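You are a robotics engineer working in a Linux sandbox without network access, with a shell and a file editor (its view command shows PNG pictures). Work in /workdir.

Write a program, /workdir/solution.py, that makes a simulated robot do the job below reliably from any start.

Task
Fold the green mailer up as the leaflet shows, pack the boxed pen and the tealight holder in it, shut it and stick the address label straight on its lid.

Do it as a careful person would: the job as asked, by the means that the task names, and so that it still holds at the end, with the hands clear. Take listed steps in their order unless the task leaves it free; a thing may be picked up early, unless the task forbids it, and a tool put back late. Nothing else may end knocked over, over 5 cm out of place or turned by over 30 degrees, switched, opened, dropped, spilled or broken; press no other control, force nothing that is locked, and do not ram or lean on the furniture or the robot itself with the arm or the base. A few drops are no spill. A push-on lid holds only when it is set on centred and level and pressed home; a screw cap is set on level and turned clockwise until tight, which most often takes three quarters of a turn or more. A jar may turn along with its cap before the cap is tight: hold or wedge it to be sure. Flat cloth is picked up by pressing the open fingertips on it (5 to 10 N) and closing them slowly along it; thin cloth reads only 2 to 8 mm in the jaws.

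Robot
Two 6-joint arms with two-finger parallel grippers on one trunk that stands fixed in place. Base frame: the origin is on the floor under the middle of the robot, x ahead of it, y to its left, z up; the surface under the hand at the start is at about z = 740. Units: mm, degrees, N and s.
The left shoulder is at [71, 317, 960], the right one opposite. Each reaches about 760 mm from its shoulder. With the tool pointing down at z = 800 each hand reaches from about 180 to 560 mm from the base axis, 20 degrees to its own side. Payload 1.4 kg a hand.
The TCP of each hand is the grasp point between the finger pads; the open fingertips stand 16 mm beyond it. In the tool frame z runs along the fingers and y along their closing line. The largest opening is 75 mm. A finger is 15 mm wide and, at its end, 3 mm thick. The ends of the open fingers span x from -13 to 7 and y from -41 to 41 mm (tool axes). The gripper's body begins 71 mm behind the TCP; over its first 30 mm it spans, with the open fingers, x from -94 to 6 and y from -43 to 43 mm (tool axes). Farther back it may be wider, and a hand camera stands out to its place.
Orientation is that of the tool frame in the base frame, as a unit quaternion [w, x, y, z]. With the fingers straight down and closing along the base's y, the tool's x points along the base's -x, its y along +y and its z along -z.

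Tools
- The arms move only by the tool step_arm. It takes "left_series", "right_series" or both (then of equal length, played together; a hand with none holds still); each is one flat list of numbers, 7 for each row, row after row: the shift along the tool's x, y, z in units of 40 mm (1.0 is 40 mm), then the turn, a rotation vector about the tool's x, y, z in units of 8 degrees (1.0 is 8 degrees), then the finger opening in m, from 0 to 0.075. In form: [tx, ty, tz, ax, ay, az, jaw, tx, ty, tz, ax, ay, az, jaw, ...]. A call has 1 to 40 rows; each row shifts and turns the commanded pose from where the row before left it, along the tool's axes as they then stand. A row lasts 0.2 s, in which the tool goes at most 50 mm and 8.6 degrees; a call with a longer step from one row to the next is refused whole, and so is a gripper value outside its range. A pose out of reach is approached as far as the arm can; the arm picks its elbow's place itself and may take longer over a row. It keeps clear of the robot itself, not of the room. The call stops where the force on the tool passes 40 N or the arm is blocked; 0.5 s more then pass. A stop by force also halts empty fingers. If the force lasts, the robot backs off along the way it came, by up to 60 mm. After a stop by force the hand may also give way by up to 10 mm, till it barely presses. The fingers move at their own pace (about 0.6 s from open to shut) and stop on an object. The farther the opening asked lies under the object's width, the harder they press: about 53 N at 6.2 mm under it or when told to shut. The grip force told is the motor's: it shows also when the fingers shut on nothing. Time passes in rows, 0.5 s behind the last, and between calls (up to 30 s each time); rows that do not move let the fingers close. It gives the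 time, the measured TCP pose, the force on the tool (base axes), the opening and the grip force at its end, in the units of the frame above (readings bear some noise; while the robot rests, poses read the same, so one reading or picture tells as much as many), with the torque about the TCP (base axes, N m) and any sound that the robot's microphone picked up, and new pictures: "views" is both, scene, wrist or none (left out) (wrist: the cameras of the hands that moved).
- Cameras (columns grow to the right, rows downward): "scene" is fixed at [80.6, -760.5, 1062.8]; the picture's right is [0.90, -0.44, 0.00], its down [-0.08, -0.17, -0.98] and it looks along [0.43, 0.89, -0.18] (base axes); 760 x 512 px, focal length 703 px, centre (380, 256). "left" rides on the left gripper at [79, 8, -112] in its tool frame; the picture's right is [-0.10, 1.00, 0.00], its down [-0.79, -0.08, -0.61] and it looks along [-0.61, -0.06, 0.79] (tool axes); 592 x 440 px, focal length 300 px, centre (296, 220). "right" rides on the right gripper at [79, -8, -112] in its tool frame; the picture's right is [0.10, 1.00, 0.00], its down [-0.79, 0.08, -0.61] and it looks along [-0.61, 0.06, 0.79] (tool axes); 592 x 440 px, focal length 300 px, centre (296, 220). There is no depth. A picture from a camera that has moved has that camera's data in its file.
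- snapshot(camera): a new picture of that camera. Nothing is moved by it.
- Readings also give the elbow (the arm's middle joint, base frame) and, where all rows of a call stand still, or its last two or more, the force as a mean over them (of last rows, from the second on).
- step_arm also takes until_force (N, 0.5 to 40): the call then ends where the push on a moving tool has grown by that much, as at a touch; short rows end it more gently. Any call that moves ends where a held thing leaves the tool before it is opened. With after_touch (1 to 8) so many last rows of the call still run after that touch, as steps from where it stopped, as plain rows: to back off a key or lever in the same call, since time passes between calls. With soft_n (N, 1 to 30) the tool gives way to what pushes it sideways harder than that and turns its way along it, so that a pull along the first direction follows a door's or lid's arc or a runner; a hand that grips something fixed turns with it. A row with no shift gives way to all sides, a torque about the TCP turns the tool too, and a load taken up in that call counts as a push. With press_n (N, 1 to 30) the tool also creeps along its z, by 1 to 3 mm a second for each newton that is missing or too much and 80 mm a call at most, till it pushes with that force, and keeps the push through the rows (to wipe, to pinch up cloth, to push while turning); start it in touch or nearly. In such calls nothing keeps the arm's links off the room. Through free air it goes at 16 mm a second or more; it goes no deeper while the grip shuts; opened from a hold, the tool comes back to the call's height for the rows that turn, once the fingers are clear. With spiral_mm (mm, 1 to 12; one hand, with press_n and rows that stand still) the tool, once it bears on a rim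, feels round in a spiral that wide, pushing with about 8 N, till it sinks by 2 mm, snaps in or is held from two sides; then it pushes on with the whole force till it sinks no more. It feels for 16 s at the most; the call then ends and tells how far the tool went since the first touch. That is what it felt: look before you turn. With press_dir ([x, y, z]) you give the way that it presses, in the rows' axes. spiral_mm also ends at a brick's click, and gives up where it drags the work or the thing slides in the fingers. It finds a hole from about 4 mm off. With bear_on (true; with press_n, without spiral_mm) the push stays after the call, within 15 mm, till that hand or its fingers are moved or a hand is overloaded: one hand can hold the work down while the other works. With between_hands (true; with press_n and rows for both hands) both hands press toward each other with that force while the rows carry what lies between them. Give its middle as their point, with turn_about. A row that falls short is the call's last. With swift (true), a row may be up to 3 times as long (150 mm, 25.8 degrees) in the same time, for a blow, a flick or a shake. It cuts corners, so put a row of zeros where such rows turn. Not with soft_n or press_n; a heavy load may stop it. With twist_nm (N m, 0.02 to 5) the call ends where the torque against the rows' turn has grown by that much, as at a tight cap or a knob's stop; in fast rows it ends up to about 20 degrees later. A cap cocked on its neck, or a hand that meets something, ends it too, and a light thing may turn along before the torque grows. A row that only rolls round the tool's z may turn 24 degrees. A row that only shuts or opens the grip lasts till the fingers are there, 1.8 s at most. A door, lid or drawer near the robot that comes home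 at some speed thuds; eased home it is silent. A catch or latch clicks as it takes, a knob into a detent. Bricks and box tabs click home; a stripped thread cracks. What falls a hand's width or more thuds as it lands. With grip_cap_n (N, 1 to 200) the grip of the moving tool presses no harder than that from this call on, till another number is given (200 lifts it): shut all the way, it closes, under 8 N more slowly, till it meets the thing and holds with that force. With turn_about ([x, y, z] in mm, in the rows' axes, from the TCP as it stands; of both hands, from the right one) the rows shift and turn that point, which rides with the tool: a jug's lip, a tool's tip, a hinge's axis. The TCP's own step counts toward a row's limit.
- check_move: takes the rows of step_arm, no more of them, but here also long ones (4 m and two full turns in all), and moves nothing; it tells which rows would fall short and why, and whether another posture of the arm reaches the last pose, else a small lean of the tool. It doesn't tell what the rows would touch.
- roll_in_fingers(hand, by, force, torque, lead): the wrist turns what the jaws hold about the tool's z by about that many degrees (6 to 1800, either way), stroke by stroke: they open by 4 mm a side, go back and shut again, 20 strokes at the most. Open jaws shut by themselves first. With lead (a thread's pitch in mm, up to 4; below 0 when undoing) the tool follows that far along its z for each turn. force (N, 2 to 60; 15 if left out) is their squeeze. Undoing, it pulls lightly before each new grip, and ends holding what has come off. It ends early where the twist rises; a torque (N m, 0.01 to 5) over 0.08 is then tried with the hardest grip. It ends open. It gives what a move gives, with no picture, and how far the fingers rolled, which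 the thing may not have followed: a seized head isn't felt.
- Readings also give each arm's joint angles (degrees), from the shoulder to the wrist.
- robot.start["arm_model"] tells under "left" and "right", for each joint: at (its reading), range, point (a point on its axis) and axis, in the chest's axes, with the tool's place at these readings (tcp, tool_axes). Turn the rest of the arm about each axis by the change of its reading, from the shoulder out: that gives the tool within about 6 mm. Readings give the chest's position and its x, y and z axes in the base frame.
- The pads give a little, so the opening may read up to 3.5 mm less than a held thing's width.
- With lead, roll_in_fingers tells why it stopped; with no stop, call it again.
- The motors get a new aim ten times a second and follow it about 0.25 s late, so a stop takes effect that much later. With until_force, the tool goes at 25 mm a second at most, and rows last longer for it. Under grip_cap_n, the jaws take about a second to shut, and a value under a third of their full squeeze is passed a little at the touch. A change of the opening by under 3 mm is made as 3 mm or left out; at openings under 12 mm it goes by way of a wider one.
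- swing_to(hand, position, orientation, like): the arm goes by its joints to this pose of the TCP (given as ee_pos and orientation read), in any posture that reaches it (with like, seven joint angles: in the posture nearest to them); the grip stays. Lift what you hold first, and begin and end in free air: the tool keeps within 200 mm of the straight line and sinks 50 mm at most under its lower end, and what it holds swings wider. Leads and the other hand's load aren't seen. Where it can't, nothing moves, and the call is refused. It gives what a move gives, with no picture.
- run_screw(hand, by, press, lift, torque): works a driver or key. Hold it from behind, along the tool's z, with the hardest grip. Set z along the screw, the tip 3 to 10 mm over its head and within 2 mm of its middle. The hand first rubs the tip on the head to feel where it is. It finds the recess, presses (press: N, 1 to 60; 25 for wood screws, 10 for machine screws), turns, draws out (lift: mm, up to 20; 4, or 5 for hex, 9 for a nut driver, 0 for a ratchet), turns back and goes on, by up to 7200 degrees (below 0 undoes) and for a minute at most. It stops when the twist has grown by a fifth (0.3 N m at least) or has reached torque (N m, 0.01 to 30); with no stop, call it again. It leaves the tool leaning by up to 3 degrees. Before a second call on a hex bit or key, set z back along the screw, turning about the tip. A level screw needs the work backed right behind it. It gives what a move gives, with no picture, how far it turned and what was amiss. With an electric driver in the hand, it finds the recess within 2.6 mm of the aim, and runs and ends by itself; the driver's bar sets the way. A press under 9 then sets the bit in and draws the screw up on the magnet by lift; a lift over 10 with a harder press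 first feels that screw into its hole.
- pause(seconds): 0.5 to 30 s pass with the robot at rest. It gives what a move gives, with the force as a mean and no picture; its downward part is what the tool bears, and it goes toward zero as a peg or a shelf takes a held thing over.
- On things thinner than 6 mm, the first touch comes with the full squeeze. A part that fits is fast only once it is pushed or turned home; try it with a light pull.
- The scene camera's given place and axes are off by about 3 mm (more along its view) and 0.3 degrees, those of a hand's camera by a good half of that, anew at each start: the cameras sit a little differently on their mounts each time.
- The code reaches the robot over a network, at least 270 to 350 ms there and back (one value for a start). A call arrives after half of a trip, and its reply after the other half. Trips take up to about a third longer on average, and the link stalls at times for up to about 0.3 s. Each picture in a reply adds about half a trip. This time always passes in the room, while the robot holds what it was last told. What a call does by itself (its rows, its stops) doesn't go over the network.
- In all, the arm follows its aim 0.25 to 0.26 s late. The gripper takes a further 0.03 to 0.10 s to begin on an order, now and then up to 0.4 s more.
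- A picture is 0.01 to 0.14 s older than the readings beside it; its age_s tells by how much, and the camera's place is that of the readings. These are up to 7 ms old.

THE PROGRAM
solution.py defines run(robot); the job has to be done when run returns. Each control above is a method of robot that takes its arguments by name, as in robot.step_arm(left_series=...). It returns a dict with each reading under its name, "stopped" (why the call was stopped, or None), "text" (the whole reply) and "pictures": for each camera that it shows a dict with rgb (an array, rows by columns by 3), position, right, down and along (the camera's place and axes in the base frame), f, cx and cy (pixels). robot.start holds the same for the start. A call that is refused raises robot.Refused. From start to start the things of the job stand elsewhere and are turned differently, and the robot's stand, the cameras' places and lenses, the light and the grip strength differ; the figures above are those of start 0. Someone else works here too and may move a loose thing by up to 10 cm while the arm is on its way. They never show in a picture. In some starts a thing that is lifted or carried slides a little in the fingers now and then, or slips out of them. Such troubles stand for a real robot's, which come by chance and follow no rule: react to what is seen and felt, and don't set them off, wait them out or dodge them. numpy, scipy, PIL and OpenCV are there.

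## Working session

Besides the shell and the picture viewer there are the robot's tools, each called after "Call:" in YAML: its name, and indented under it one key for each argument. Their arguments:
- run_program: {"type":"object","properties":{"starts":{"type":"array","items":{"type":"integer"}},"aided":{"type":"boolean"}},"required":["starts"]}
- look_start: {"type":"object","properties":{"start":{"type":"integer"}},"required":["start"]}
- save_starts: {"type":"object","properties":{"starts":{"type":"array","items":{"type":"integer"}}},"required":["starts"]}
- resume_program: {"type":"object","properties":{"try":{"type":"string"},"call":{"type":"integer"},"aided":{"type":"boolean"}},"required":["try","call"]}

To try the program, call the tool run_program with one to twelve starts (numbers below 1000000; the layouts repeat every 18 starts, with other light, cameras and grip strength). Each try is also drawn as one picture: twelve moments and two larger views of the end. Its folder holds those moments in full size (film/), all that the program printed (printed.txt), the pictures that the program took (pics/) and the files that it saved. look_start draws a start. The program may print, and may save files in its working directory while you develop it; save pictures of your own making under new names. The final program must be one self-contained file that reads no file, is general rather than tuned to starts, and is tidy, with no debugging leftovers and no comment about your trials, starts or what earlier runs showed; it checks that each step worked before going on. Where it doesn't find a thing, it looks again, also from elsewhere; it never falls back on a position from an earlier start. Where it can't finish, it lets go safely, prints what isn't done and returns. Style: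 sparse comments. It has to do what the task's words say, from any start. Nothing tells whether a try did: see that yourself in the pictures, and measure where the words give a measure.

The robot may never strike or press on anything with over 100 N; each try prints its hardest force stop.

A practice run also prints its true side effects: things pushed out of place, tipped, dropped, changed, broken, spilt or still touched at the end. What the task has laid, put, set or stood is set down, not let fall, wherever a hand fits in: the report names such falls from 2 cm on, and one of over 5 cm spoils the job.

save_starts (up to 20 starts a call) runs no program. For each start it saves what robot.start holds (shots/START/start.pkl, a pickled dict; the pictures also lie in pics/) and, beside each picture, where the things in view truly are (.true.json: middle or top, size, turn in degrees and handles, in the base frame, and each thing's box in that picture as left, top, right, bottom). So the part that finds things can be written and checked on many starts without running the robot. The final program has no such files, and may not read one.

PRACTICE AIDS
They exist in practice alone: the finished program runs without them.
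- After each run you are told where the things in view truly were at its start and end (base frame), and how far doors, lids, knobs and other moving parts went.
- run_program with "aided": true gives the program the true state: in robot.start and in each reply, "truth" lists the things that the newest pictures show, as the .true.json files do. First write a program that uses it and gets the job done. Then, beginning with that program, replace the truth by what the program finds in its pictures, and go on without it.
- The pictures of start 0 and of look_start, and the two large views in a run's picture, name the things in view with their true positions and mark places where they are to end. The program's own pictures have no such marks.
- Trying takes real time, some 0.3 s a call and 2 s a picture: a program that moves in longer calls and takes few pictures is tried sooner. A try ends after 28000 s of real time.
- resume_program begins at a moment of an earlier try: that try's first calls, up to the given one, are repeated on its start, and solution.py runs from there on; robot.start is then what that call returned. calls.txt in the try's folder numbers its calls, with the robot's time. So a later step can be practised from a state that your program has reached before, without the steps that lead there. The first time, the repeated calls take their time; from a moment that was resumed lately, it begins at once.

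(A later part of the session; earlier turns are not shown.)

```bash
cd /workdir && cat src/30_sight.py src/34_desk.py src/36_things.py
```

```text
# ---------------------------------------------------------------- pictures


class View:
    """A picture with the pose T of its camera."""

    def __init__(self, name, picture):
        self.name, self.f = name, picture['f']
        self.centre = vec(picture['cx'], picture['cy']) - 0.5
        axes = np.c_[picture['right'], picture['down'], picture['along']]
        self.given = self.T = pose(picture['position'], Rotation.from_matrix(axes).as_matrix())
        self.rgb = cv2.GaussianBlur(picture['rgb'].astype(np.float32), (0, 0), 0.7)
        r, g, b = cv2.split(self.rgb)
        self.excess = g - r
        self.green, self.yellow = (g - r) / (g + r + 20), (g - b) / (g + b + 20)
        self.clear = np.ones(g.shape, np.float32)

    def pixel(self, P, T=None):
        Q = apply(inv(self.T if T is None else T), P)
        return np.where(Q[..., 2:] > 15, Q[..., :2] / np.maximum(Q[..., 2:], 1) * self.f + self.centre, -1e4)

    def ray(self, px):
        px = (np.asarray(px, float) - self.centre) / self.f
        return np.concatenate([px, np.ones(px.shape[:-1] + (1,))], -1) @ self.T[:3, :3].T

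    def onto(self, px, z):
        ray, eye = self.ray(px), self.T[:3, 3]
        return eye + ray * (z - eye[2]) / np.minimum(ray[..., 2:], -1e-3)

    def hide(self, parts, mask):
        """Marks where these are in the way."""
        for part in parts:
            Q = apply(inv(self.T), part[:, :3])
            ahead = Q[:, 2] > part[:, 3] + 12
            if ahead.sum() < 2:
                continue
            ring = np.array([(cosd(a), sind(a)) for a in range(0, 360, 45)])
            spread = (part[ahead, 3] + 2.5)[:, None, None] * ring
            px = (Q[ahead, None, :2] + spread) / Q[ahead, None, 2:] * self.f + self.centre
            cv2.fillConvexPoly(mask, cv2.convexHull(np.int32(np.clip(px.reshape(-1, 2), -5000, 5000))), 0.0)


def sample(image, px, blank=0.0):
    flat = np.float32(px).reshape(-1, 2)
    rows = np.zeros((-(-len(flat) // 1024) * 1024 or 1024, 2), np.float32)
    rows[:len(flat)] = flat
    out = cv2.remap(image, rows.reshape(-1, 1024, 2), None, cv2.INTER_LINEAR, borderValue=(blank,) * 3)
    return out.reshape((-1,) + image.shape[2:])[:len(flat)].reshape(np.shape(px)[:-1] + image.shape[2:])


def across(view, P, along, T=None):
    """Where edge points show, and the picture's unit normal to the edge there."""
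    px = view.pixel(P, T)
    t = view.pixel(P + along, T) - px
    return px, np.c_[t[:, 1], -t[:, 0]] / np.maximum(np.linalg.norm(t, axis=1), 1e-9)[:, None]


def nearest_peak(response, offsets, valid):
    """In each row, the place of the strong valid peak that lies nearest to the middle."""
    left, mid, right = response[:, :-2], response[:, 1:-1], response[:, 2:]
    peak = valid[:, 1:-1] & (mid >= left) & (mid > right)
    peak &= mid > 0.5 * np.where(peak, mid, 0).max(1, keepdims=True)
    k = np.where(peak, np.abs(offsets[1:-1]), np.inf).argmin(1)
    rows = np.arange(len(k))
    a, b, c = left[rows, k], mid[rows, k], right[rows, k]
    shift = np.clip(0.5 * (a - c) / np.minimum(a - 2 * b + c, -1e-6), -1, 1)
    return offsets[1:-1][k] + shift * (offsets[1] - offsets[0]), peak.any(1)


FINGER_OUTLINE = np.array([(-29.1, 0.8, -12.6), (-19.1, 0.1, -0.7), (-6.9, 0, 12.4), (-4.2, -0.1, 14.1),
                           (4.9, 0.2, 15.1), (6.2, 2.4, 14.2), (5.9, 7.5, -12.2), (6.3, 22.2, -48.1)])


def camera_mount(view, mount, jaw):
    """The camera's pose in the tool frame, from the outline of the open fingers."""
    P, along = [], []
    for sign in (1, -1):
        line = (FINGER_OUTLINE + vec(0, jaw / 2, 0)) * vec(1, sign, 1)
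        for a, b in zip(line[:-1], line[1:]):
            count = int(max(3, np.linalg.norm(b - a) / 2.5))
            P += [a + (b - a) * t for t in (np.arange(count) + 0.5) / count]
            along += [unit(b - a) * sign] * count
    P, along, light, x = np.array(P), np.array(along), view.rgb.mean(-1), np.zeros(6)

    def placed(x):
        return mount @ pose(x[:3], rot(x[3:]))

    for reach in (10, 4, 2, 2):
        px, n = across(view, P, along, placed(x))
        t = np.arange(-reach - 1.5, reach + 1.6, 0.5)
        profile = sample(light, px[:, None] + t[:, None] * n[:, None])
        rise = profile[:, 4:] - profile[:, :-4]
        shift, ok = nearest_peak(rise, t[2:-2], rise > 12)
        seen = px + shift[:, None] * n
        x = least_squares(lambda x: np.r_[2 * ((view.pixel(P, placed(x)) - seen) * n).sum(1)[ok], x[:3] / 1.5,
                                          x[3:] / 0.2], x, loss='soft_l1').x
    return placed(x)


# ---------------------------------------------------------------- tracking the mailer

ERRORS = {'left': slice(0, 24), 'right': slice(24, 48), 'scene': slice(48, 54)}
PLACE, ANGLES = slice(54, 57), slice(57, 73)


class Outline:
    """The edges of the card that a view should show: steps from green to anything else, and cut edges on green."""

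    def __init__(self, view, frames):
        F, eye = np.array(frames)[RIM_PANEL], view.T[:3, 3]
        P = on_panels(frames, RIM[:, :3], RIM_PANEL)
        out, face = np.einsum('nij,nj->ni', F[:, :3, :3], RIM[:, 3:6]), F[:, :3, 2]
        face = face * np.sign(((eye - P) * face).sum(1))[:, None]
        keep = sample(view.screened, view.pixel(P)) > 0.99
        P, out, face, cut, panel = P[keep], out[keep], face[keep], RIM[keep, 6] > 0, RIM_PANEL[keep]
        edge, along = P + face * CARD / 2, np.cross(out, face)
        px, n = across(view, edge, along)
        n *= np.sign(((view.pixel(edge + out) - px) * n).sum(1))[:, None]
        width = ((view.pixel(edge - face * CARD) - px) * n).sum(1)
        far = np.linalg.norm(edge - eye, axis=1)
        seen = (1 - card_hit(frames, eye, edge)) * far < 2

        def green_at(offset):
            return np.isfinite(card_hit(frames, eye, eye + view.ray(px + offset[:, None] * n)))

        inner, outer = green_at(np.full(len(px), -3.0)), green_at(np.maximum(width, 0) + 3)
        step = seen & inner & ~outer & ~green_at(np.full(len(px), 1.5))
        line = seen & inner & outer & cut & (width > 1.0)
        keep = step | line
        self.P, self.n, self.line = np.where(line[:, None], P, edge)[keep], n[keep], line[keep]
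        self.width, self.panel, self.scale = width[keep], panel[keep], view.f / far[keep]
        self.view, self.frames, self.px = view, frames, view.pixel(self.P)

    def slopes(self):
        """How far the edges move in the picture with the camera's pose; and with the mailer's place, folds and tilt."""
        T, rad = self.view.T, np.pi / 180
        Q = apply(inv(T), self.P)
        g = np.c_[self.n, -(self.n * Q[:, :2]).sum(1) / Q[:, 2]] * self.view.f / Q[:, 2:]
        w = g @ T[:3, :3].T
        turn = np.cross(self.P - self.frames[0][:3, 3], w) * rad
        folds = [np.cross(self.P - apply(F, panel.pivot), w) @ (F[:3, :3] @ panel.axis)
                 for F, panel in zip(self.frames[1:], PANELS[1:])]
        folds = np.transpose(folds) * CARRIES[self.panel, 1:] * rad
        return np.c_[-g, np.cross(g, Q) * rad], np.c_[w[:, :2], turn[:, 2], folds, w[:, 2], turn[:, :2]]

    def measure(self, reach):
        """How many pixels from its place each edge is seen, and whether it is seen."""
        view, most = self.view, np.ceil(np.max(reach, initial=2))
        t = np.arange(-most - 4.5, most + 4.6, 0.5)
        px = self.px[:, None] + t[:, None] * self.n[:, None]
        green, excess, clear = (sample(image, px) for image in (view.green, view.excess, view.screened))

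        def at(profile, steps):
            return profile[:, 8 + steps:len(t) - 8 + steps]

        near = (np.abs(t[8:-8]) <= np.reshape(reach, (-1, 1))) & (at(clear, -6) > 0.99) & (at(clear, 6) > 0.99)
        fall = at(excess, -2) - at(excess, 2)
        step = nearest_peak(fall, t[8:-8], near & (at(green, -6) > 0.08) & (at(green, 5) < 0.04) & (fall > 5))
        wide = (self.width > 4)[:, None]
        rims = np.where(wide, np.minimum(at(excess, -8), at(excess, 8)), np.minimum(at(excess, -6), at(excess, 6)))
        dip = rims - (at(excess, -1) + at(excess, 1)) / 2
        line = nearest_peak(dip, t[8:-8], near & (rims > 9) & (dip > 0.45 * rims))
        return np.where(self.line, line[0], step[0]), np.where(self.line, line[1], step[1])


def merit(found, line):
    return np.where(found, 1.0, np.where(line, -0.3, -0.7)).sum()


class Tracker:
    """Kalman filter over the errors of both arms and of the scene camera, the mailer's place and its folds."""

    def __init__(self):
        self.x = np.zeros(73)
        self.P = np.diag(np.r_[ERROR_SPREAD, ERROR_SPREAD, 3, 3, 6, 0.3, 0.3, 0.3, 100, 100, 30, np.full(16, 0.3)] ** 2)
        self.mount, self.cameras, self.base, self.share, self.score = {}, [], np.eye(4), 0.0, 0.0

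    @property
    def place(self):
        return self.x[PLACE]

    @property
    def M(self):
        return lying(self.place)

    def error(self, side):
        return self.x[ERRORS[side]]

    def angle(self, name):
        return self.x[ANGLES][FOLDS.index(name)]

    def doubt(self, name):
        return np.sqrt(np.diag(self.P)[ANGLES][FOLDS.index(name)])

    def frames(self):
        return panel_frames(self.M, self.x[ANGLES])

    def expect(self, name, angle, doubt):
        k = ANGLES.start + FOLDS.index(name)
        self.P[k, :] = self.P[:, k] = 0
        self.x[k], self.P[k, k] = angle, doubt ** 2

    def loosen(self, shift, turn, folds=0.0):
        self.P[54:, 54:] += np.diag(np.r_[shift, shift, turn, np.full(16, folds)] ** 2)

    def camera(self, view, x=None):
        e = (self.x if x is None else x)[ERRORS[view.name]]
        if view.name == 'scene':
            return view.given @ pose(e[:3], rot(e[3:]))
        return true_pose(view.name, view.joints, e) @ self.mount[view.name]

    def linearised(self, views):
        """The poses of the cameras; how the mailer's state and they change with the filter's, and their own spread."""
        cameras, H = [self.camera(view) for view in views], np.zeros((22 + 6 * len(views), 73))
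        H[:19, 54:], spread = np.eye(19), [np.full(19, 0.02), vec(0.8, 0.5, 0.5)]
        for rows, view, T in zip(H[22:].reshape(-1, 6, 73), views, cameras):
            for k in range(73)[ERRORS[view.name]]:
                D = inv(T) @ self.camera(view, self.x + 0.01 * np.eye(73)[k])
                rows[:, k] = np.r_[D[:3, 3], rotvec(D[:3, :3])] / 0.01
            spread.append(np.repeat([0.5, 0.12], 3) * (0.2 if view.name == 'scene' else 1.0))
        return cameras, H, np.concatenate(spread)

    def after(self, views):
        """The filter as it is with these pictures taken in; share and score tell how well they agree with it."""
        cameras, H, spread = self.linearised(views)
        S = H @ self.P @ H.T + np.diag(spread ** 2)
        prior, y, new = np.linalg.inv(S), np.zeros(len(S)), copy.deepcopy(self)
        for most in (44, 28, 18, 10, 6, 3, 2, 2):
            new.base = pose((0, 0, y[19])) @ lying(self.place + y[:3])
            new.base[:3, :3] = rot((*y[20:22], 0)) @ new.base[:3, :3]
            frames, rows = panel_frames(new.base, self.x[ANGLES] + y[3:19]), []
            for k, (view, T, dT) in enumerate(zip(views, cameras, y[22:].reshape(-1, 6))):
                view.T = T @ pose(dT[:3], rot(dT[3:]))
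                edges = Outline(view, frames)
                J = np.zeros((len(edges.P), len(y)))
                J[:, 22 + 6 * k:28 + 6 * k], J[:, :22] = edges.slopes()
                reach = np.clip(3 * np.sqrt((J @ S * J).sum(1)), 2, np.maximum(2, most * np.minimum(edges.scale / 2, 1)))
                rows.append((J, *edges.measure(reach), reach, edges.scale, edges.line))
            J, miss, found, reach, scale, line = (np.concatenate(column) for column in zip(*rows))
            step, noise = np.zeros(len(y)), 0.5 + scale * np.where(line, 1.5, 1.0)
            for _ in range(4):
                weight = found / (1 + ((miss - J @ step) / (0.3 + reach / 3)) ** 2) / noise ** 2
                A = prior + (J.T * weight) @ J
                step = np.linalg.solve(A, J.T @ (weight * miss) - prior @ y)
            y += step
        good = found & (np.abs(miss - J @ step) < 0.8 + 0.6 * scale)
        new.score = merit(good, line) - y @ prior @ y / 2
        new.share, new.cameras = (good & ~line).sum() / ((~line).sum() + 10), [view.T for view in views]
        if new.share > 0.35:
            gain = self.P @ H.T @ prior
            new.x += gain @ y
            new.P -= gain @ (S - np.linalg.inv(A)) @ gain.T
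            new.P = (new.P + new.P.T) / 2
        return new

    def scan(self, views, name, angles):
        """Of these angles for a fold, the one that the pictures bear out best."""
        def score(angle):
            frames, total = panel_frames(self.base, np.where(np.array(FOLDS) == name, angle, self.x[ANGLES])), 0.0
            for view, T in zip(views, self.cameras):
                view.T = T
                edges = Outline(view, frames)
                total += merit(edges.measure(1.5 + edges.scale * (1 + 3 * CARRIES[edges.panel, INDEX[name]]))[1], edges.line)
            return total

        return max(angles, key=score)

    def searched(self, views, shift, turn):
        """The filter with the mailer, folded as it is believed to be, sought far round its last place."""
        frames = panel_frames(np.eye(4), self.x[ANGLES])
        inner, outer = (on_panels(frames, RIM[:, :3] + d * RIM[:, 3:6], RIM_PANEL) for d in (-9, 12))
        place, tests = self.place.copy(), []
        for view in views:
            view.T = self.camera(view)
            card, wood = (view.green > 0.08) & (view.yellow > 0.03), (view.green < -0.05) & (view.yellow > 0.09)
            free = np.isinf(card_hit(frames, apply(inv(self.M), view.T[:3, 3]), outer))
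            tests.append((view, cv2.GaussianBlur((np.float32(card) - 0.7 * wood) * view.clear, (0, 0), 1.5),
                          np.vstack([inner[::5], outer[free][::3]]),
                          np.r_[np.ones(len(inner[::5])), -np.ones(len(outer[free][::3]))]))
        for reach, step, swing, notch in ((shift, 12, turn, 5), (12, 3, 6, 1.5)):
            offsets = np.c_[grid(*[np.arange(-reach, reach + 1, step)] * 2)]
            offsets, best = np.c_[offsets, np.zeros(len(offsets))], (-np.inf, place)
            for yaw in np.arange(-swing, swing + 0.1, notch):
                M = lying(place + vec(0, 0, yaw))
                score = sum(sample(image, view.pixel(apply(M, P) + offsets[:, None])) @ sign
                            for view, image, P, sign in tests)
                if score.max() > best[0]:
                    best = score.max(), place + offsets[score.argmax()] + vec(0, 0, yaw)
            place = best[1]
        new = copy.deepcopy(self)
        new.P[PLACE, :] = new.P[:, PLACE] = 0
        new.x[PLACE] = place
        new.loosen(12, 4)
        return new
# ---------------------------------------------------------------- the room on the desk

CELL = 6.0
CORNER, CELLS = vec(120, -750, DESK), (130, 250, 50)
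PLINTH = pose((41, 0, 826)), vec(131, 520, 46)


def tint(rgb):
    r, g, b = np.moveaxis(np.log(rgb + 6), -1, 0)
    return np.stack([r - g, g - b, g], -1)


def wood_tints(views, M):
    """For each camera, the colour of the desk round the flat blank."""
    ring = RIM[:, :3] + 12 * RIM[:, 3:6]
    ring = apply(M, ring[card_distance(shaped(), np.c_[ring, np.zeros(len(ring))]) > 8])
    found = {}
    for view in views:
        px = view.pixel(ring)
        found.setdefault(view.name, []).append(tint(sample(view.rgb, px))[sample(view.clear, px) > 0.99])
    return {name: np.median(np.vstack(rows), 0) for name, rows in found.items()}


def block_distance(block, P):
    T, half = block
    return np.linalg.norm(np.maximum(np.abs(apply(inv(T), P)) - half, 0), axis=-1)


class Desk:
    """Whatever is not seen as bare wood stands in the way, as high as no picture sees wood past it."""

    def __init__(self, views, M):
        self.wood = wood_tints(views, M)
        floor = self.cells()[..., 0, :].reshape(-1, 3)
        masks = [self.bare(view, M) for view in views]
        wood = sum(sample(mask[0], view.pixel(floor)) > 0.9 for view, mask in zip(views, masks)).reshape(CELLS[:2]) > 0
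        along = wood[:, 40:-40].mean(1)
        self.edge = CORNER[0] + CELL * np.argmax(along > 0.4 * along[:50].max())
        taken, self.solid = floor[:, 0] > max(self.edge + 15, 190), np.zeros(CELLS, bool)
        for level in range(CELLS[2]):
            for view, mask in zip(views, masks):
                P = floor[taken] + UP * CELL * level
                ray = view.T[:3, 3] - P
                flat = ray[:, 2] < (0.2 if level else 0.45) * np.linalg.norm(ray, axis=1)
                taken[taken] = flat | (sample(mask[1], view.pixel(P)) < 0.9)
            if not level:
                taken = ndimage.binary_opening(taken.reshape(CELLS[:2]), np.ones((3, 3))).ravel()
            self.solid[..., level] = taken.reshape(CELLS[:2])
        self.tall = self.solid[..., -1].copy()
        # What is tall in the middle is the leaflet, which leans back.
        for level in range(CELLS[2]):
            behind = np.pad(self.tall, ((int(0.45 * level), 0), (0, 0)))[:CELLS[0]]
            self.solid[:, 50:-50, level] &= (behind | ~self.tall)[:, 50:-50]
        self.furnish([])

    @staticmethod
    def cells():
        return (CORNER + CELL * grid(*[np.arange(count) for count in CELLS])).reshape(CELLS + (3,))

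    def bare(self, view, M):
        off = tint(view.rgb) - self.wood[view.name]
        wood = (np.abs(off[..., 0]) < 0.09) & (np.abs(off[..., 1]) < 0.16) & (np.abs(off[..., 2] + 0.1) < 0.7)
        card = np.zeros(wood.shape, np.uint8)
        for panel in PANELS:
            px = view.pixel(apply(M, panel.corners))
            if px.min() > -1e4:
                cv2.fillConvexPoly(card, np.int32(px), 1)
        card = cv2.dilate(card, np.ones((9, 9))) & (view.green > -0.03)
        return [cv2.morphologyEx(mask * view.clear, cv2.MORPH_OPEN, np.ones((5, 5))) for mask in (wood, wood | (card > 0))]

    def furnish(self, blocks):
        """Puts blocks of known size in the place of the low heaps that stand there."""
        cells = self.cells()
        for block in blocks:
            near = block_distance(block, cells[..., 0, :] + UP * (block[0][2, 3] - DESK)) < 60
            self.solid[near & ~self.tall] = False
        gaps = [block_distance(block, cells) for block in blocks + [PLINTH]]
        self.field = np.float32(np.min(gaps + [ndimage.distance_transform_edt(~self.solid, CELL) - CELL], 0))

    def distance(self, balls):
        cell = np.rint((balls[..., :3] - CORNER) / CELL).astype(int)
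        inside = np.clip(cell, 0, np.subtract(CELLS, 1))
        above = CELL * np.maximum(cell[..., 2] - inside[..., 2], 0)
        return self.field[inside[..., 0], inside[..., 1], inside[..., 2]] + above - balls[..., 3]
# ---------------------------------------------------------------- the things on the desk

TRAY_TOP, FEEDER_TOP = 9.0, 75.0


def level(height):
    return pose(UP * (DESK + height))


def soft(x):
    return np.clip(x, 0, 1)


def whiteness(off):
    return soft((off[..., 2] - off[..., 1] + 0.05) / 0.3) * soft((-0.04 - off[..., 0]) / 0.06)


def plan_view(views, images, P):
    """The images' mean at a square grid of points; steep views count most."""
    total, count = 3e-5, 1e-4
    for view, image in zip(views, images):
        px, ray = view.pixel(P), view.T[:3, 3] - P
        weight = (ray[:, 2] ** 2 / (ray * ray).sum(1)) ** 3 * sample(view.clear, px)
        total, count = total + weight * sample(image, px), count + weight
    return np.float32(total / count).reshape(int(len(P) ** 0.5), -1)


class Thing:
    """Known by the colour of its top against a band round it; half is half its length and width, or its radius."""

    def __init__(self, name, half, height, least, likeness):
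        self.name, self.half, self.height, self.least, self.likeness = name, vec(*half), height, least, likeness
        self.round = len(half) == 1

    def template(self, yaw, step):
        count = int((np.linalg.norm(self.half) + 10) / step)
        P = grid(*[step * np.arange(-count, count + 1)] * 2) @ rz(yaw)[:2, :2]
        beyond = np.linalg.norm(P, axis=1) - self.half if self.round else (np.abs(P) - self.half).max(1)
        inside = soft(0.5 - beyond / 3)
        band, rim = soft(0.5 - (beyond - 8) / 3) - inside, inside * soft(0.5 + (beyond + 8) / 3)
        return np.float32((inside / inside.sum() + rim / rim.sum()) / 2 - band / band.sum()).reshape(2 * count + 1, -1)

    def locate(self, views, wood, plane, near, reach):
        """The place (x, y, yaw) of its top in a plane, and whether it is there."""
        images = [np.float32(self.likeness(tint(view.rgb) - wood[view.name])) for view in views]
        place, yaws = vec(*near[:2], 0), np.arange(-180, 0, 7.5)
        for reach, step in ((reach, 3.0), (6, 0.75)):
            span = np.arange(-1, 1, step / (reach + self.half.max() + 24)) * (reach + self.half.max() + 24)
            P = grid(place[0] + span, place[1] + span, [0])
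            plan, best = plan_view(views, images, apply(plane, P)), 0.0
            if not self.round:
                plan = cv2.morphologyEx(plan, cv2.MORPH_CLOSE, np.ones((2 * int(7 / step) + 1,) * 2))
            for yaw in [0.0] if self.round else yaws:
                score = cv2.filter2D(plan, -1, self.template(yaw, step), borderType=cv2.BORDER_CONSTANT)
                if score.max() > best:
                    best, place = score.max(), vec(*P[score.argmax(), :2], yaw)
            yaws = place[2] + np.arange(-6, 6.1, 0.5)
        return place, best > self.least


PEN = Thing('boxed pen', (67.5, 20), 17, 0.38, lambda off: soft((-0.44 - off[..., 1]) / 0.16))
TEALIGHT = Thing('tealight holder', (18.5,), 20, 0.52, lambda off: (whiteness(off) - soft(off[..., 0] / 0.1 + 0.2)) / 2)
LABEL = Thing('address label', (32, 43), 0, 0.58, whiteness)
TRAY = Thing('tray', (81, 96), 0, 0.4, lambda off: soft((-0.06 - off[..., 0]) / 0.08) * soft((off[..., 0] + 0.62) / 0.1))


def stock(views, desk):
    """Finds the things, and enters them in the map of the desk."""
    places = {}
    for thing, foot in ((PEN, TRAY_TOP), (TEALIGHT, TRAY_TOP), (TRAY, TRAY_TOP), (LABEL, FEEDER_TOP)):
        near, reach = (places[PEN], 110) if thing is TRAY else ((450, 0), 620)
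        places[thing], found = thing.locate(views, desk.wood, level(foot + thing.height), near, reach)
        if not found:
            raise Failed(f'the {thing.name} was not found')
    ahead, behind = desk.distance(moved(lying(places[LABEL]), np.array([(0, -70, 20, 0), (0, 70, 20, 0)])))
    places[LABEL][2] += 180 * (ahead < behind)
    sizes = {PEN: (68, 20, 28), TEALIGHT: (26, 26, 29), TRAY: (85, 100, TRAY_TOP), LABEL: (32, 43, FEEDER_TOP)}
    desk.furnish([(lying(places[thing]), vec(*half)) for thing, half in sizes.items()]
                 + [(lying(places[LABEL]) @ pose((0, 40, 0)), vec(60, 59, FEEDER_TOP))])
    return places
```

```bash
cd /workdir && cat src/40_rig.py src/45_plan.py src/50_look.py
```

```text
# ---------------------------------------------------------------- moving the arms

LAG = vec(0.15, 0.34, 0.25, 0.22, 0.2, 0.2)
STIFFNESS = vec(80, 80, 80, 30, 25, 25)
PARK = {side: pose((300, 340 * SIDE[side], 950), rz(-20 * SIDE[side]) @ ry(-10) @ DOWN) for side in SIDE}


def touch(point, R, x=0.0, y=0.0):
    """The pose that brings the fingertips, or a spot beside them, to a point."""
    return pose(np.asarray(point, float) - R @ (TIP + vec(x, y, 0)), R)


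class Arm:
    def __init__(self, side, reply):
        self.side, self.jaw, self.load = side, 75.0, []
        self.reset(reply)

    def reset(self, reply):
        self.command = read_pose(reply, self.side)
        self.joints = solve_arm(self.side, self.command)[0]
        self.lean, self.trim, self.push, self.rests = np.zeros(6), np.zeros(6), np.zeros(3), 0.2

    def rested(self, reply):
        """Where the free hand comes to rest tells what pose the robot is really aiming at."""
        self.rests += 1
        expected, found = chain(self.side, self.joints + self.trim)[0], read_pose(reply, self.side)
        nearer = blend(expected, found, max(0.15, 1 / self.rests, 1 - 3 / (apart(expected, found)[0] + 0.1)))
        self.command = nearer @ inv(expected) @ self.command

    def lead_in(self, steps):
        joints, jaw, push = steps[0]
        return [(self.joints + s * (joints - self.joints), jaw, s * push) for s in (0.25, 0.5, 0.75)] + steps

    def row(self, joints, jaw, push):
        """Rows that take the joints there, allowing for their friction and for a push on something."""
        self.lean = np.clip(self.lean + (joints - self.joints) / 0.15, -1, 1)
        self.trim *= np.exp(-np.abs(joints - self.joints) / 10)
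        self.joints, self.jaw, self.push = joints, jaw, push
        T, points, axes = chain(self.side, joints)
        torque = np.cross(axes, apply(T, TIP) - points) @ push / 1000
        goal = chain(self.side, joints + self.lean * LAG + self.trim + np.degrees(torque / STIFFNESS))[0]
        step, self.command = inv(self.command) @ goal, goal
        return list(step[:3, 3] / 40) + list(rotvec(step[:3, :3]) / 8) + [np.clip(jaw, 0, 75) / 1000]


class Rig:
    """The robot, moved by true poses. A way is a list of stops: pose, jaw opening and push."""

    def __init__(self, robot):
        self.robot, self.reply = robot, robot.start
        self.arms = {side: Arm(side, self.reply) for side in SIDE}
        self.track, self.holder, self.desk, self.places, self.clicks = Tracker(), None, None, {}, 0

    def read_joints(self, side):
        return solve_arm(side, read_pose(self.reply, side))[0]

    def tool(self, side):
        return true_pose(side, self.read_joints(side), self.track.error(side))

    def aim(self, side):
        return true_pose(side, self.arms[side].joints, self.track.error(side))

    def gap(self, side):
        return self.reply[side + '_finger_gap']

    def parts(self, side):
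        return arm_parts(side, self.tool(side), self.gap(side))

    def screens(self):
        """What may stand between a camera and the card, apart from the arms."""
        plinth = grid([100, 172], np.linspace(-520, 520, 27), [780, 872], [0])
        feeder = grid([-60, 60], [-43, 99], [0, FEEDER_TOP], [3])
        return [plinth] + [moved(lying(self.places[LABEL]), feeder) for _ in range(LABEL in self.places)]

    def views(self):
        views = [View(name, picture) for name, picture in self.reply.get('pictures', {}).items()]
        for view in views:
            if view.name != 'scene':
                view.joints = self.read_joints(view.name)
                self.track.mount.setdefault(view.name, inv(read_pose(self.reply, view.name)) @ view.given)
            view.T = self.track.camera(view)
            for side in SIDE:
                view.hide(self.parts(side)[:3] if side == view.name else self.parts(side), view.clear)
            view.screened = view.clear.copy()
            view.hide(self.screens(), view.screened)
        return views

    def snap(self, *cameras):
        """Pictures from these cameras; those of the last move are used where there are any."""
        for camera in cameras:
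            pictures = self.reply.get('pictures') or {}
            if camera not in pictures:
                self.reply = {**self.reply, 'pictures': {**pictures, **self.robot.snapshot(camera=camera)['pictures']}}
        return self.views()

    def play(self, steps, watch=False, views=None, **options):
        """Plays lists of (joints, jaw, push), one for each arm that moves, in the same time."""
        count = max(len(s) for s in steps.values())
        steps = {side: [s[k] for k in np.rint(np.linspace(0, len(s) - 1, count)).astype(int)] for side, s in steps.items()}
        if self.holder and self.holder not in steps:
            arm = self.arms[self.holder]
            steps[self.holder] = [(arm.joints, arm.jaw, np.r_[-0.6 * push[:2], arm.push[2]])
                                  for _, _, push in steps[OTHER[self.holder]]]
        while count:
            series = {side + '_series': [float(n) for step in s[:40] for n in self.arms[side].row(*step)]
                      for side, s in steps.items()}
            if views and count <= 40:
                series['views'] = views
            try:
                self.reply = self.robot.step_arm(**series, **options)
                trouble = self.reply['stopped'] or 'short' in self.reply['text'] and 'a move fell short'
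            except self.robot.Refused as refusal:
                trouble = str(refusal)
            self.clicks += 'click' in self.reply['text']
            if trouble:
                for side in steps:
                    self.arms[side].reset(self.reply)
                slip = re.search(r'row (\d+).*held thing left', trouble)
                if watch or not slip:
                    raise Failed(trouble)
                steps = {side: self.arms[side].lead_in(s[int(slip[1]) - 1:]) for side, s in steps.items()}
            else:
                steps = {side: s[40:] for side, s in steps.items()}
            count = max(len(s) for s in steps.values())

    def line(self, side, way, speed=12.0):
        """Steps along straight lines through the stops of a way."""
        arm, error, offset = self.arms[side], self.track.error(side), pose(TIP)
        last, steps = (self.aim(side) @ offset, arm.jaw, arm.push), []
        for goal in [(T @ offset, jaw, vec(*push)) for T, jaw, push in way]:
            distance, angle = apart(last[0], goal[0])
            count = int(np.ceil(max(distance / speed, angle / 5, abs(goal[1] - last[1]) / 15,
                                    np.linalg.norm(goal[2] - last[2]) / 5, 1)))
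            for s in np.arange(1, count + 1) / count:
                joints, margin = joints_for(side, blend(last[0], goal[0], s) @ inv(offset), error)
                if margin < 0.5:
                    raise Failed(f'the {side} arm does not reach there')
                steps.append((joints, last[1] + s * (goal[1] - last[1]), last[2] + s * (goal[2] - last[2])))
            last = goal
        return steps

    def move(self, side, way, speed=12.0, **options):
        self.play({side: self.line(side, way, speed)}, **options)

    def grip(self, side, jaw, rows=3, **options):
        arm = self.arms[side]
        self.play({side: [(arm.joints, jaw, arm.push)] * rows}, **options)

    def let_go(self, side, jaw=30, back=0.0, up=0.0, **options):
        T, self.holder = self.aim(side), None if self.holder == side else self.holder
        away = shifted(T @ pose((0, 0, -back)), UP * up)
        self.move(side, [(T, jaw / 2, FREE), (T, jaw, FREE), (away, jaw, FREE)], **options)

    def settle(self, side, within=1.0):
        """Takes up what friction has left between the aim and the free hand."""
        arm = self.arms[side]
        for _ in range(3):
            if np.linalg.norm(apply(self.tool(side), TIP) - apply(self.aim(side), TIP)) < within:
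                return
            arm.trim += np.clip(arm.joints - self.read_joints(side), -1.5, 1.5) * 0.8
            self.play({side: [(arm.joints, arm.jaw, arm.push)]})

    def room(self, side, T, jaw):
        """The least distance of an arm from everything known, for a pose or a stack of poses."""
        balls = joined(arm_parts(side, T, jaw)[:-1] + [moved(T, load) for load in self.arms[side].load])
        things = self.desk.distance(balls) if self.desk else block_distance(PLINTH, balls[..., :3]) - balls[..., 3]
        gaps = [balls[..., 2] - balls[..., 3] - DESK, card_distance(self.track.frames(), balls), things]
        return np.minimum(np.min(gaps, 0).min(-1), between(balls, joined(self.parts(OTHER[side]))) - 14)

    def route(self, side, goal, jaw):
        """Postures that take an arm to the goal through free air."""
        error, start = self.track.error(side), self.aim(side)
        last, margin = joints_for(side, goal, error)
        if margin < 0.5:
            raise Failed(f'the {side} arm does not reach there')
        ends = (start, self.room(side, start, self.arms[side].jaw)), (goal, self.room(side, goal, jaw))

        def spare(a, b):
            distance, angle = apart(chain(side, a)[0], chain(side, b)[0])
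            T = np.array([true_pose(side, q, error) for q in np.linspace(a, b, 3 + int(max(distance / 18, angle / 8)))[1:]])
            need = [room - 2 + 0.1 * np.linalg.norm(T[:, :3, 3] - E[:3, 3], axis=1) for E, room in ends]
            return (self.room(side, T, jaw) - np.minimum(np.min(need, 0), 18)).min()

        def retreats(T):
            away = unit(arm_base(side) - T[:3, 3])
            poses = [shifted(T, UP * 60), T @ pose((0, 0, -70)), shifted(T, UP * 130), T @ pose((0, 0, -140)),
                     shifted(T, vec(0, SIDE[side] * 90, 90)), shifted(T, away * 90 + UP * 70)]
            return [q for q, margin in (joints_for(side, P, error) for P in poses) if margin > 1]

        nodes = [self.arms[side].joints, last, solve_arm(side, PARK[side])[0]] + retreats(start) + retreats(goal)
        weights, known = vec(6, 5, 4, 2, 2, 1), {}
        cost = np.array([[20 + np.linalg.norm((a - b) * weights) for b in nodes] for a in nodes])
        while True:
            before, path = dijkstra(cost, indices=0, return_predecessors=True)[1], [1]
            while path[0] != 0:
                path.insert(0, before[path[0]])
            fresh = [leg for leg in zip(path[:-1], path[1:]) if leg not in known]
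            if not fresh:
                return [nodes[k] for k in path]
            for i, k in fresh:
                known[i, k] = known[k, i] = spare(nodes[i], nodes[k])
                cost[i, k] = cost[k, i] = cost[i, k] + (known[i, k] < 0) * (3000 - 500 * known[i, k])

    def travel(self, side, goal, jaw=None, pace=1.0, **options):
        jaw = self.arms[side].jaw if jaw is None else jaw
        postures, steps = self.route(side, goal, jaw), []
        for a, b in zip(postures[:-1], postures[1:]):
            poses = [chain(side, q)[0] for q in np.linspace(a, b, 9)]
            distance, angle = 8 * np.max([apart(A, B) for A, B in zip(poses[:-1], poses[1:])], axis=0)
            count = int(np.ceil(max(distance / 40, angle / 7, 0.01) / pace))
            steps += [(q, jaw, FREE) for q in np.linspace(a, b, count + 1)[1:]]
        self.play({side: steps + steps[-1:]}, **options)
        self.arms[side].rested(self.reply)

    def park(self, *sides):
        for side in sides:
            if apart(self.aim(side), PARK[side])[0] > 40:
                self.travel(side, PARK[side])


def stance(camera, out=0.0, back=0.0):
    """Fingers down; the camera sticks out toward an angle, and the tool leans outward and back."""
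    return rot((-back, out, 0)) @ rz(camera) @ rx(180)


def natural(side, point, lean, spin=0.0, inward=0.0):
    """The fingers at a point, pointing down and away from the shoulder."""
    way = point - arm_base(side)
    return touch(point, rz(atan2d(way[1], way[0]) - inward * SIDE[side]) @ ry(-lean) @ rz(spin * SIDE[side]) @ DOWN)


def backed(stop, by, jaw):
    return stop[0] @ pose((0, 0, -by)), jaw, FREE


def raised(stop, by, jaw):
    return shifted(stop[0], UP * by), jaw, FREE


def mirrored(side, T):
    return vec(OUT[side], 1, 1, 1)[:, None] * T * vec(1, OUT[side], 1, 1)


class Hand:
    """A hand led in the mailer's frame as the right one would be; the left one does the mirror image."""

    def __init__(self, rig, side):
        self.rig, self.side = rig, side

    @property
    def other(self):
        return Hand(self.rig, OTHER[self.side])

    def travel(self, stop, **options):
        self.rig.travel(self.side, self.rig.track.M @ mirrored(self.side, stop[0]), stop[1], **options)

    def steps(self, way, speed=12.0, places=None):
        frames = lying([self.rig.track.place] * len(way) if places is None else places)
        return self.rig.line(self.side, [(M @ mirrored(self.side, T), jaw, M[:3, :3] @ (vec(OUT[self.side], 1, 1) * push))
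                                         for M, (T, jaw, push) in zip(frames, way)], speed)

    def move(self, way, speed=12.0, places=None, **options):
        """With places, the hand takes the mailer along to one for each stop."""
        self.rig.play({self.side: self.steps(way, speed, places)}, **options)
        if places is not None:
            self.rig.track.x[PLACE] = places[-1]

    def press(self, way, most, speed=6.0):
        """Goes on stop by stop till the hand pushes that hard."""
        for stop in way:
            self.move([stop], speed)
            if np.linalg.norm(self.rig.reply[self.side + '_wrist_force']) > most:
                return

    def check_hold(self, what, least=1.0):
        if self.rig.gap(self.side) < least:
            raise Failed(f'the {self.side} hand has not got the {what}')
# ---------------------------------------------------------------- where to work

PLACES = grid(np.arange(280, 521, 20), np.arange(-220, 221, 20), np.arange(-150, 1, 7.5))
NEARBY = grid(*[np.arange(-14, 15, 7)] * 2, np.arange(-5, 6, 2.5))
BASE_CORNERS = grid([-HALF_U, HALF_U], [-HALF_V, HALF_V], [0], [0])


class Scene:
    """A moment of the work: stops of the worker and its helper, and the folds as if the worker were the right hand.
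    With a share under 1, the mailer is only so far on its way to the place."""

    def __init__(self, work=(), helper=(), share=1.0, **folds):
        self.work, self.helper, self.share, self.frames = work, helper, share, shaped(**folds)

    def hands(self, side):
        return [(hand, [(mirrored(hand, T), jaw, push) for T, jaw, push in stops])
                for hand, stops in ((side, self.work), (OTHER[side], self.helper)) if len(stops)]

    def reach(self, rig, side, M):
        return sum(want(16, 5, np.min([solve_arm(hand, M @ T)[1] for T, _, _ in stops], 0)) for hand, stops in self.hands(side))

    def footing(self, rig, side, M):
        rim = on_panels(self.frames, RIM[:, :3], RIM_PANEL)[::5] * vec(OUT[side], 1, 1)
        tips = [(*apply(T, TIP), 12) for _, stops in self.hands(side) for T, _, _ in stops if apply(T, TIP)[2] < 5]
        borne = moved(M, np.vstack([BASE_CORNERS] + tips))
        return (want(4, 4, rig.desk.distance(moved(M, np.c_[rim, np.zeros(len(rim))])).min(-1))
                + want(0, 6, (borne[..., 0] - borne[..., 3]).min(-1) - rig.desk.edge))

    def things(self, rig, side, M):
        def room(hand, T, jaw, push):
            # The command for a push downward lies lower and nearer to the robot, and has to keep off its plinth too.
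            balls, toward = joined(arm_parts(hand, T, jaw)[:-1]), (arm_base(hand) - T[:, None, :3, 3]) * vec(1, 1, 0)
            beyond = push[2] * (1.8 * UP - 2.2 * toward / np.linalg.norm(toward, axis=-1, keepdims=True))
            return np.minimum(rig.desk.distance(balls), block_distance(PLINTH, balls[..., :3] + beyond) - balls[..., 3]).min(-1)

        return sum(want(10, 5, np.min([room(hand, M @ T, jaw, push) for T, jaw, push in stops], 0))
                   for hand, stops in self.hands(side))

    def arms(self, rig, side, M):
        arms = [[arm_parts(hand, M @ T, jaw) for T, jaw, _ in stops] for hand, stops in self.hands(side)]
        links = [moved(np.linalg.inv(M), joined(parts[6:])) * vec(OUT[side], 1, 1, 1) for arm in arms for parts in arm]
        cost = want(2, 6, card_distance(self.frames, joined(links)).min(-1)) if links else 0.0
        if len(arms) == 2:
            cost += want(28, 7, np.min([np.minimum(between(joined(a[6:]), joined(b[2:])), between(joined(a[2:]), joined(b[6:])))
                                        for a in arms[0] for b in arms[1]], 0))
        return cost


def off_by(place, goal):
    return np.linalg.norm((place - goal) * vec(1, 1, 3), axis=-1)


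def want(need, scale, got):
    return np.exp(np.minimum((need - got) / scale, 12))


def on_the_way(stops=(), by_helper=False, **folds):
    return [Scene(*(((), stops) if by_helper else (stops, ())), share, **folds) for share in (0.3, 0.6, 1.0)]


def best_place(rig, side, scenes, origin=None):
    """How cramped these scenes are with the mailer at the best place for them, and that place."""
    origin = rig.track.place if origin is None else origin

    def best(places):
        cost = off_by(places, origin) / 150 + 1.5 * (off_by(places, origin) > 0)
        for test, count in ((Scene.reach, 2000), (Scene.footing, 800), (Scene.things, 200), (Scene.arms, 2)):
            for scene in scenes:
                cost = cost + test(scene, rig, side, lying(origin + scene.share * (places - origin)))
            keep = np.argsort(cost)[:count]
            places, cost = places[keep], cost[keep]
        return cost[0], places

    cost, places = best(np.vstack([origin, *(place + NEARBY for place in best(PLACES)[1])]))
    return cost, places[0]
# ---------------------------------------------------------------- looking

CLOSE_UPS = ((0, 0, 0), (-25, 20, -85), (-20, -25, 85), (10, 25, 50), (-40, 0, 0), (5, -30, -50), (-30, 0, 60), (-30, 0, -60))
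OVERVIEWS = ((330, 120, 5, -70), (430, 90, 15, 0), (380, 330, 5, 85), (330, 420, 5, 30), (380, 330, 5, -85))


def see(rig, folds=None, slid=2.0, cameras=()):
    """Brings the mailer's place up to date, and the folds that should now have these angles."""
    views, prior, folds = rig.snap(*cameras), rig.track, folds or {}
    before = {name: prior.angle(name) for name in folds}
    prior.loosen(slid, slid / 2, 1.0)
    for name, angle in folds.items():
        prior.expect(name, angle, 8)
    best = prior.after(views)
    if best.share < 0.7:
        elsewhere = prior.searched(views, 120, 35)
        other = elsewhere.after(views)
        if other.score > best.score + 10 and other.share > 0.5:
            prior, best = elsewhere, other
    for name, angle in folds.items():
        angle = best.scan(views, name, np.arange(min(angle, before[name]) - 20, max(angle, before[name]) + 21, 6))
        if abs(angle - best.angle(name)) > 7:
            refolded = copy.deepcopy(prior)
            refolded.expect(name, angle, 5)
            other = refolded.after(views)
            if other.score > best.score + 5:
                prior, best = refolded, other
    rig.track = best
    return best.share > 0.35


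def survey(rig):
    """Finds the flat blank, learns from it where hands and cameras truly are, and maps the desk."""
    views = rig.views()
    rig.track.x[PLACE] = 390, 0, -80
    rig.track = rig.track.searched([view for view in views if view.name == 'scene'], 240, 100)
    for view in views:
        rig.track = rig.track.after([view])

    def look_from(side, T, first=False):
        rig.travel(side, T, views='wrist')
        views.extend(rig.views())
        if first:
            rig.track.mount[side] = camera_mount(views[-1], rig.track.mount[side], rig.gap(side))
        rig.track = rig.track.after(views[-1:])
        return rig.track.share > 0.4

    rig.park('right', 'left')
    for side in SIDE:
        x, y, _ = apply(rig.track.M, (-30 * SIDE[side], 20, 0))
        point, taken = vec(np.clip(x, 370, 440), SIDE[side] * max(SIDE[side] * y, 10), DESK), 0
        for pitch, roll, spin in CLOSE_UPS:
            R = natural(side, point, -pitch)[:3, :3] @ DOWN @ rx(roll) @ rz(spin) @ DOWN
            T = touch(point, R) @ pose((0, 0, -115))
            if taken < 6 and joints_for(side, T, rig.track.error(side))[1] > 4 and rig.room(side, T, 75) > 30:
                taken += look_from(side, T, not taken)
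        if taken < 3:
            raise Failed('the blank was not found')
        for x, y, lean, spin in OVERVIEWS:
            look_from(side, natural(side, vec(x, y * SIDE[side], 965), lean, spin))
        look_from(side, PARK[side])
    views.append(rig.snap('scene')[-1])
    for view in views:
        view.T = rig.track.camera(view)
    rig.desk = Desk(views, rig.track.M)
    rig.places = stock(views, rig.desk)


def approach(hand, stop, **options):
    """Goes to the first stop of a way and looks; follows if the mailer is not where it was."""
    for _ in range(3):
        before = hand.rig.track.place.copy()
        hand.travel(stop, views='both', **options)
        see(hand.rig)
        if off_by(hand.rig.track.place, before) < 14:
            return
    raise Failed('the mailer does not keep its place')


def drag(rig, place, spots, height):
    """Slides the mailer to a place under a fingertip of each hand."""
    for _ in range(6):
        start = rig.track.place.copy()
        if off_by(start, place) < 18:
            return
        goal = start + (place - start) / (1 + abs(place[2] - start[2]) // 50)
        options = {side: [] for side in SIDE}
        for side, spot, (lean, inward) in itertools.product(SIDE, spots, ((18, 0), (28, 20), (18, -40))):
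            T = np.array([natural(side, apply(M, (*spot, height + 1)), lean, 0, inward)
                          for M in lying(np.linspace(start, goal, 9))])
            balls = joined(arm_parts(side, T[::2], 0)[2:])
            cost = (want(14, 5, solve_arm(side, T)[1].min()) + want(15, 5, T[:, 0, 3].min() - rig.desk.edge)
                    + want(12, 5, rig.desk.distance(balls).min()) - (SIDE[side] * T[:, 1, 3]).mean() / 150)
            options[side].append((cost, T, balls))
        pairs = itertools.product(*(sorted(options[side], key=lambda option: option[0])[:12] for side in SIDE))
        pair = min(pairs, key=lambda p: p[0][0] + p[1][0] + want(30, 7, between(p[0][2], p[1][2]).min()))
        ways = {}
        for side, (_, T, _) in zip(SIDE, pair):
            pulls = [4.5 * step / max(np.linalg.norm(step), 1) for step in np.diff(T[:, :3, 3], axis=0)]
            ways[side] = ([(shifted(T[0], UP * 5), 0, FREE), (T[0], 0, FREE), (T[0], 0, -5 * UP)]
                          + [(P, 0, pull - 5 * UP) for P, pull in zip(T[1:], pulls)]
                          + [(T[-1], 0, -5 * UP), (T[-1], 0, FREE), (shifted(T[-1], UP * 40), 0, FREE)])
            rig.travel(side, shifted(T[0], UP * 35), 0, views='both')
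            see(rig)
        if off_by(rig.track.place, start) < 20:
            for part, views in ((slice(0, 3), None), (slice(3, -3), None), (slice(-3, None), 'both')):
                rig.play({side: rig.line(side, ways[side][part], 10) for side in SIDE}, views=views)
            rig.track.x[PLACE] = goal
            see(rig, slid=12)
```

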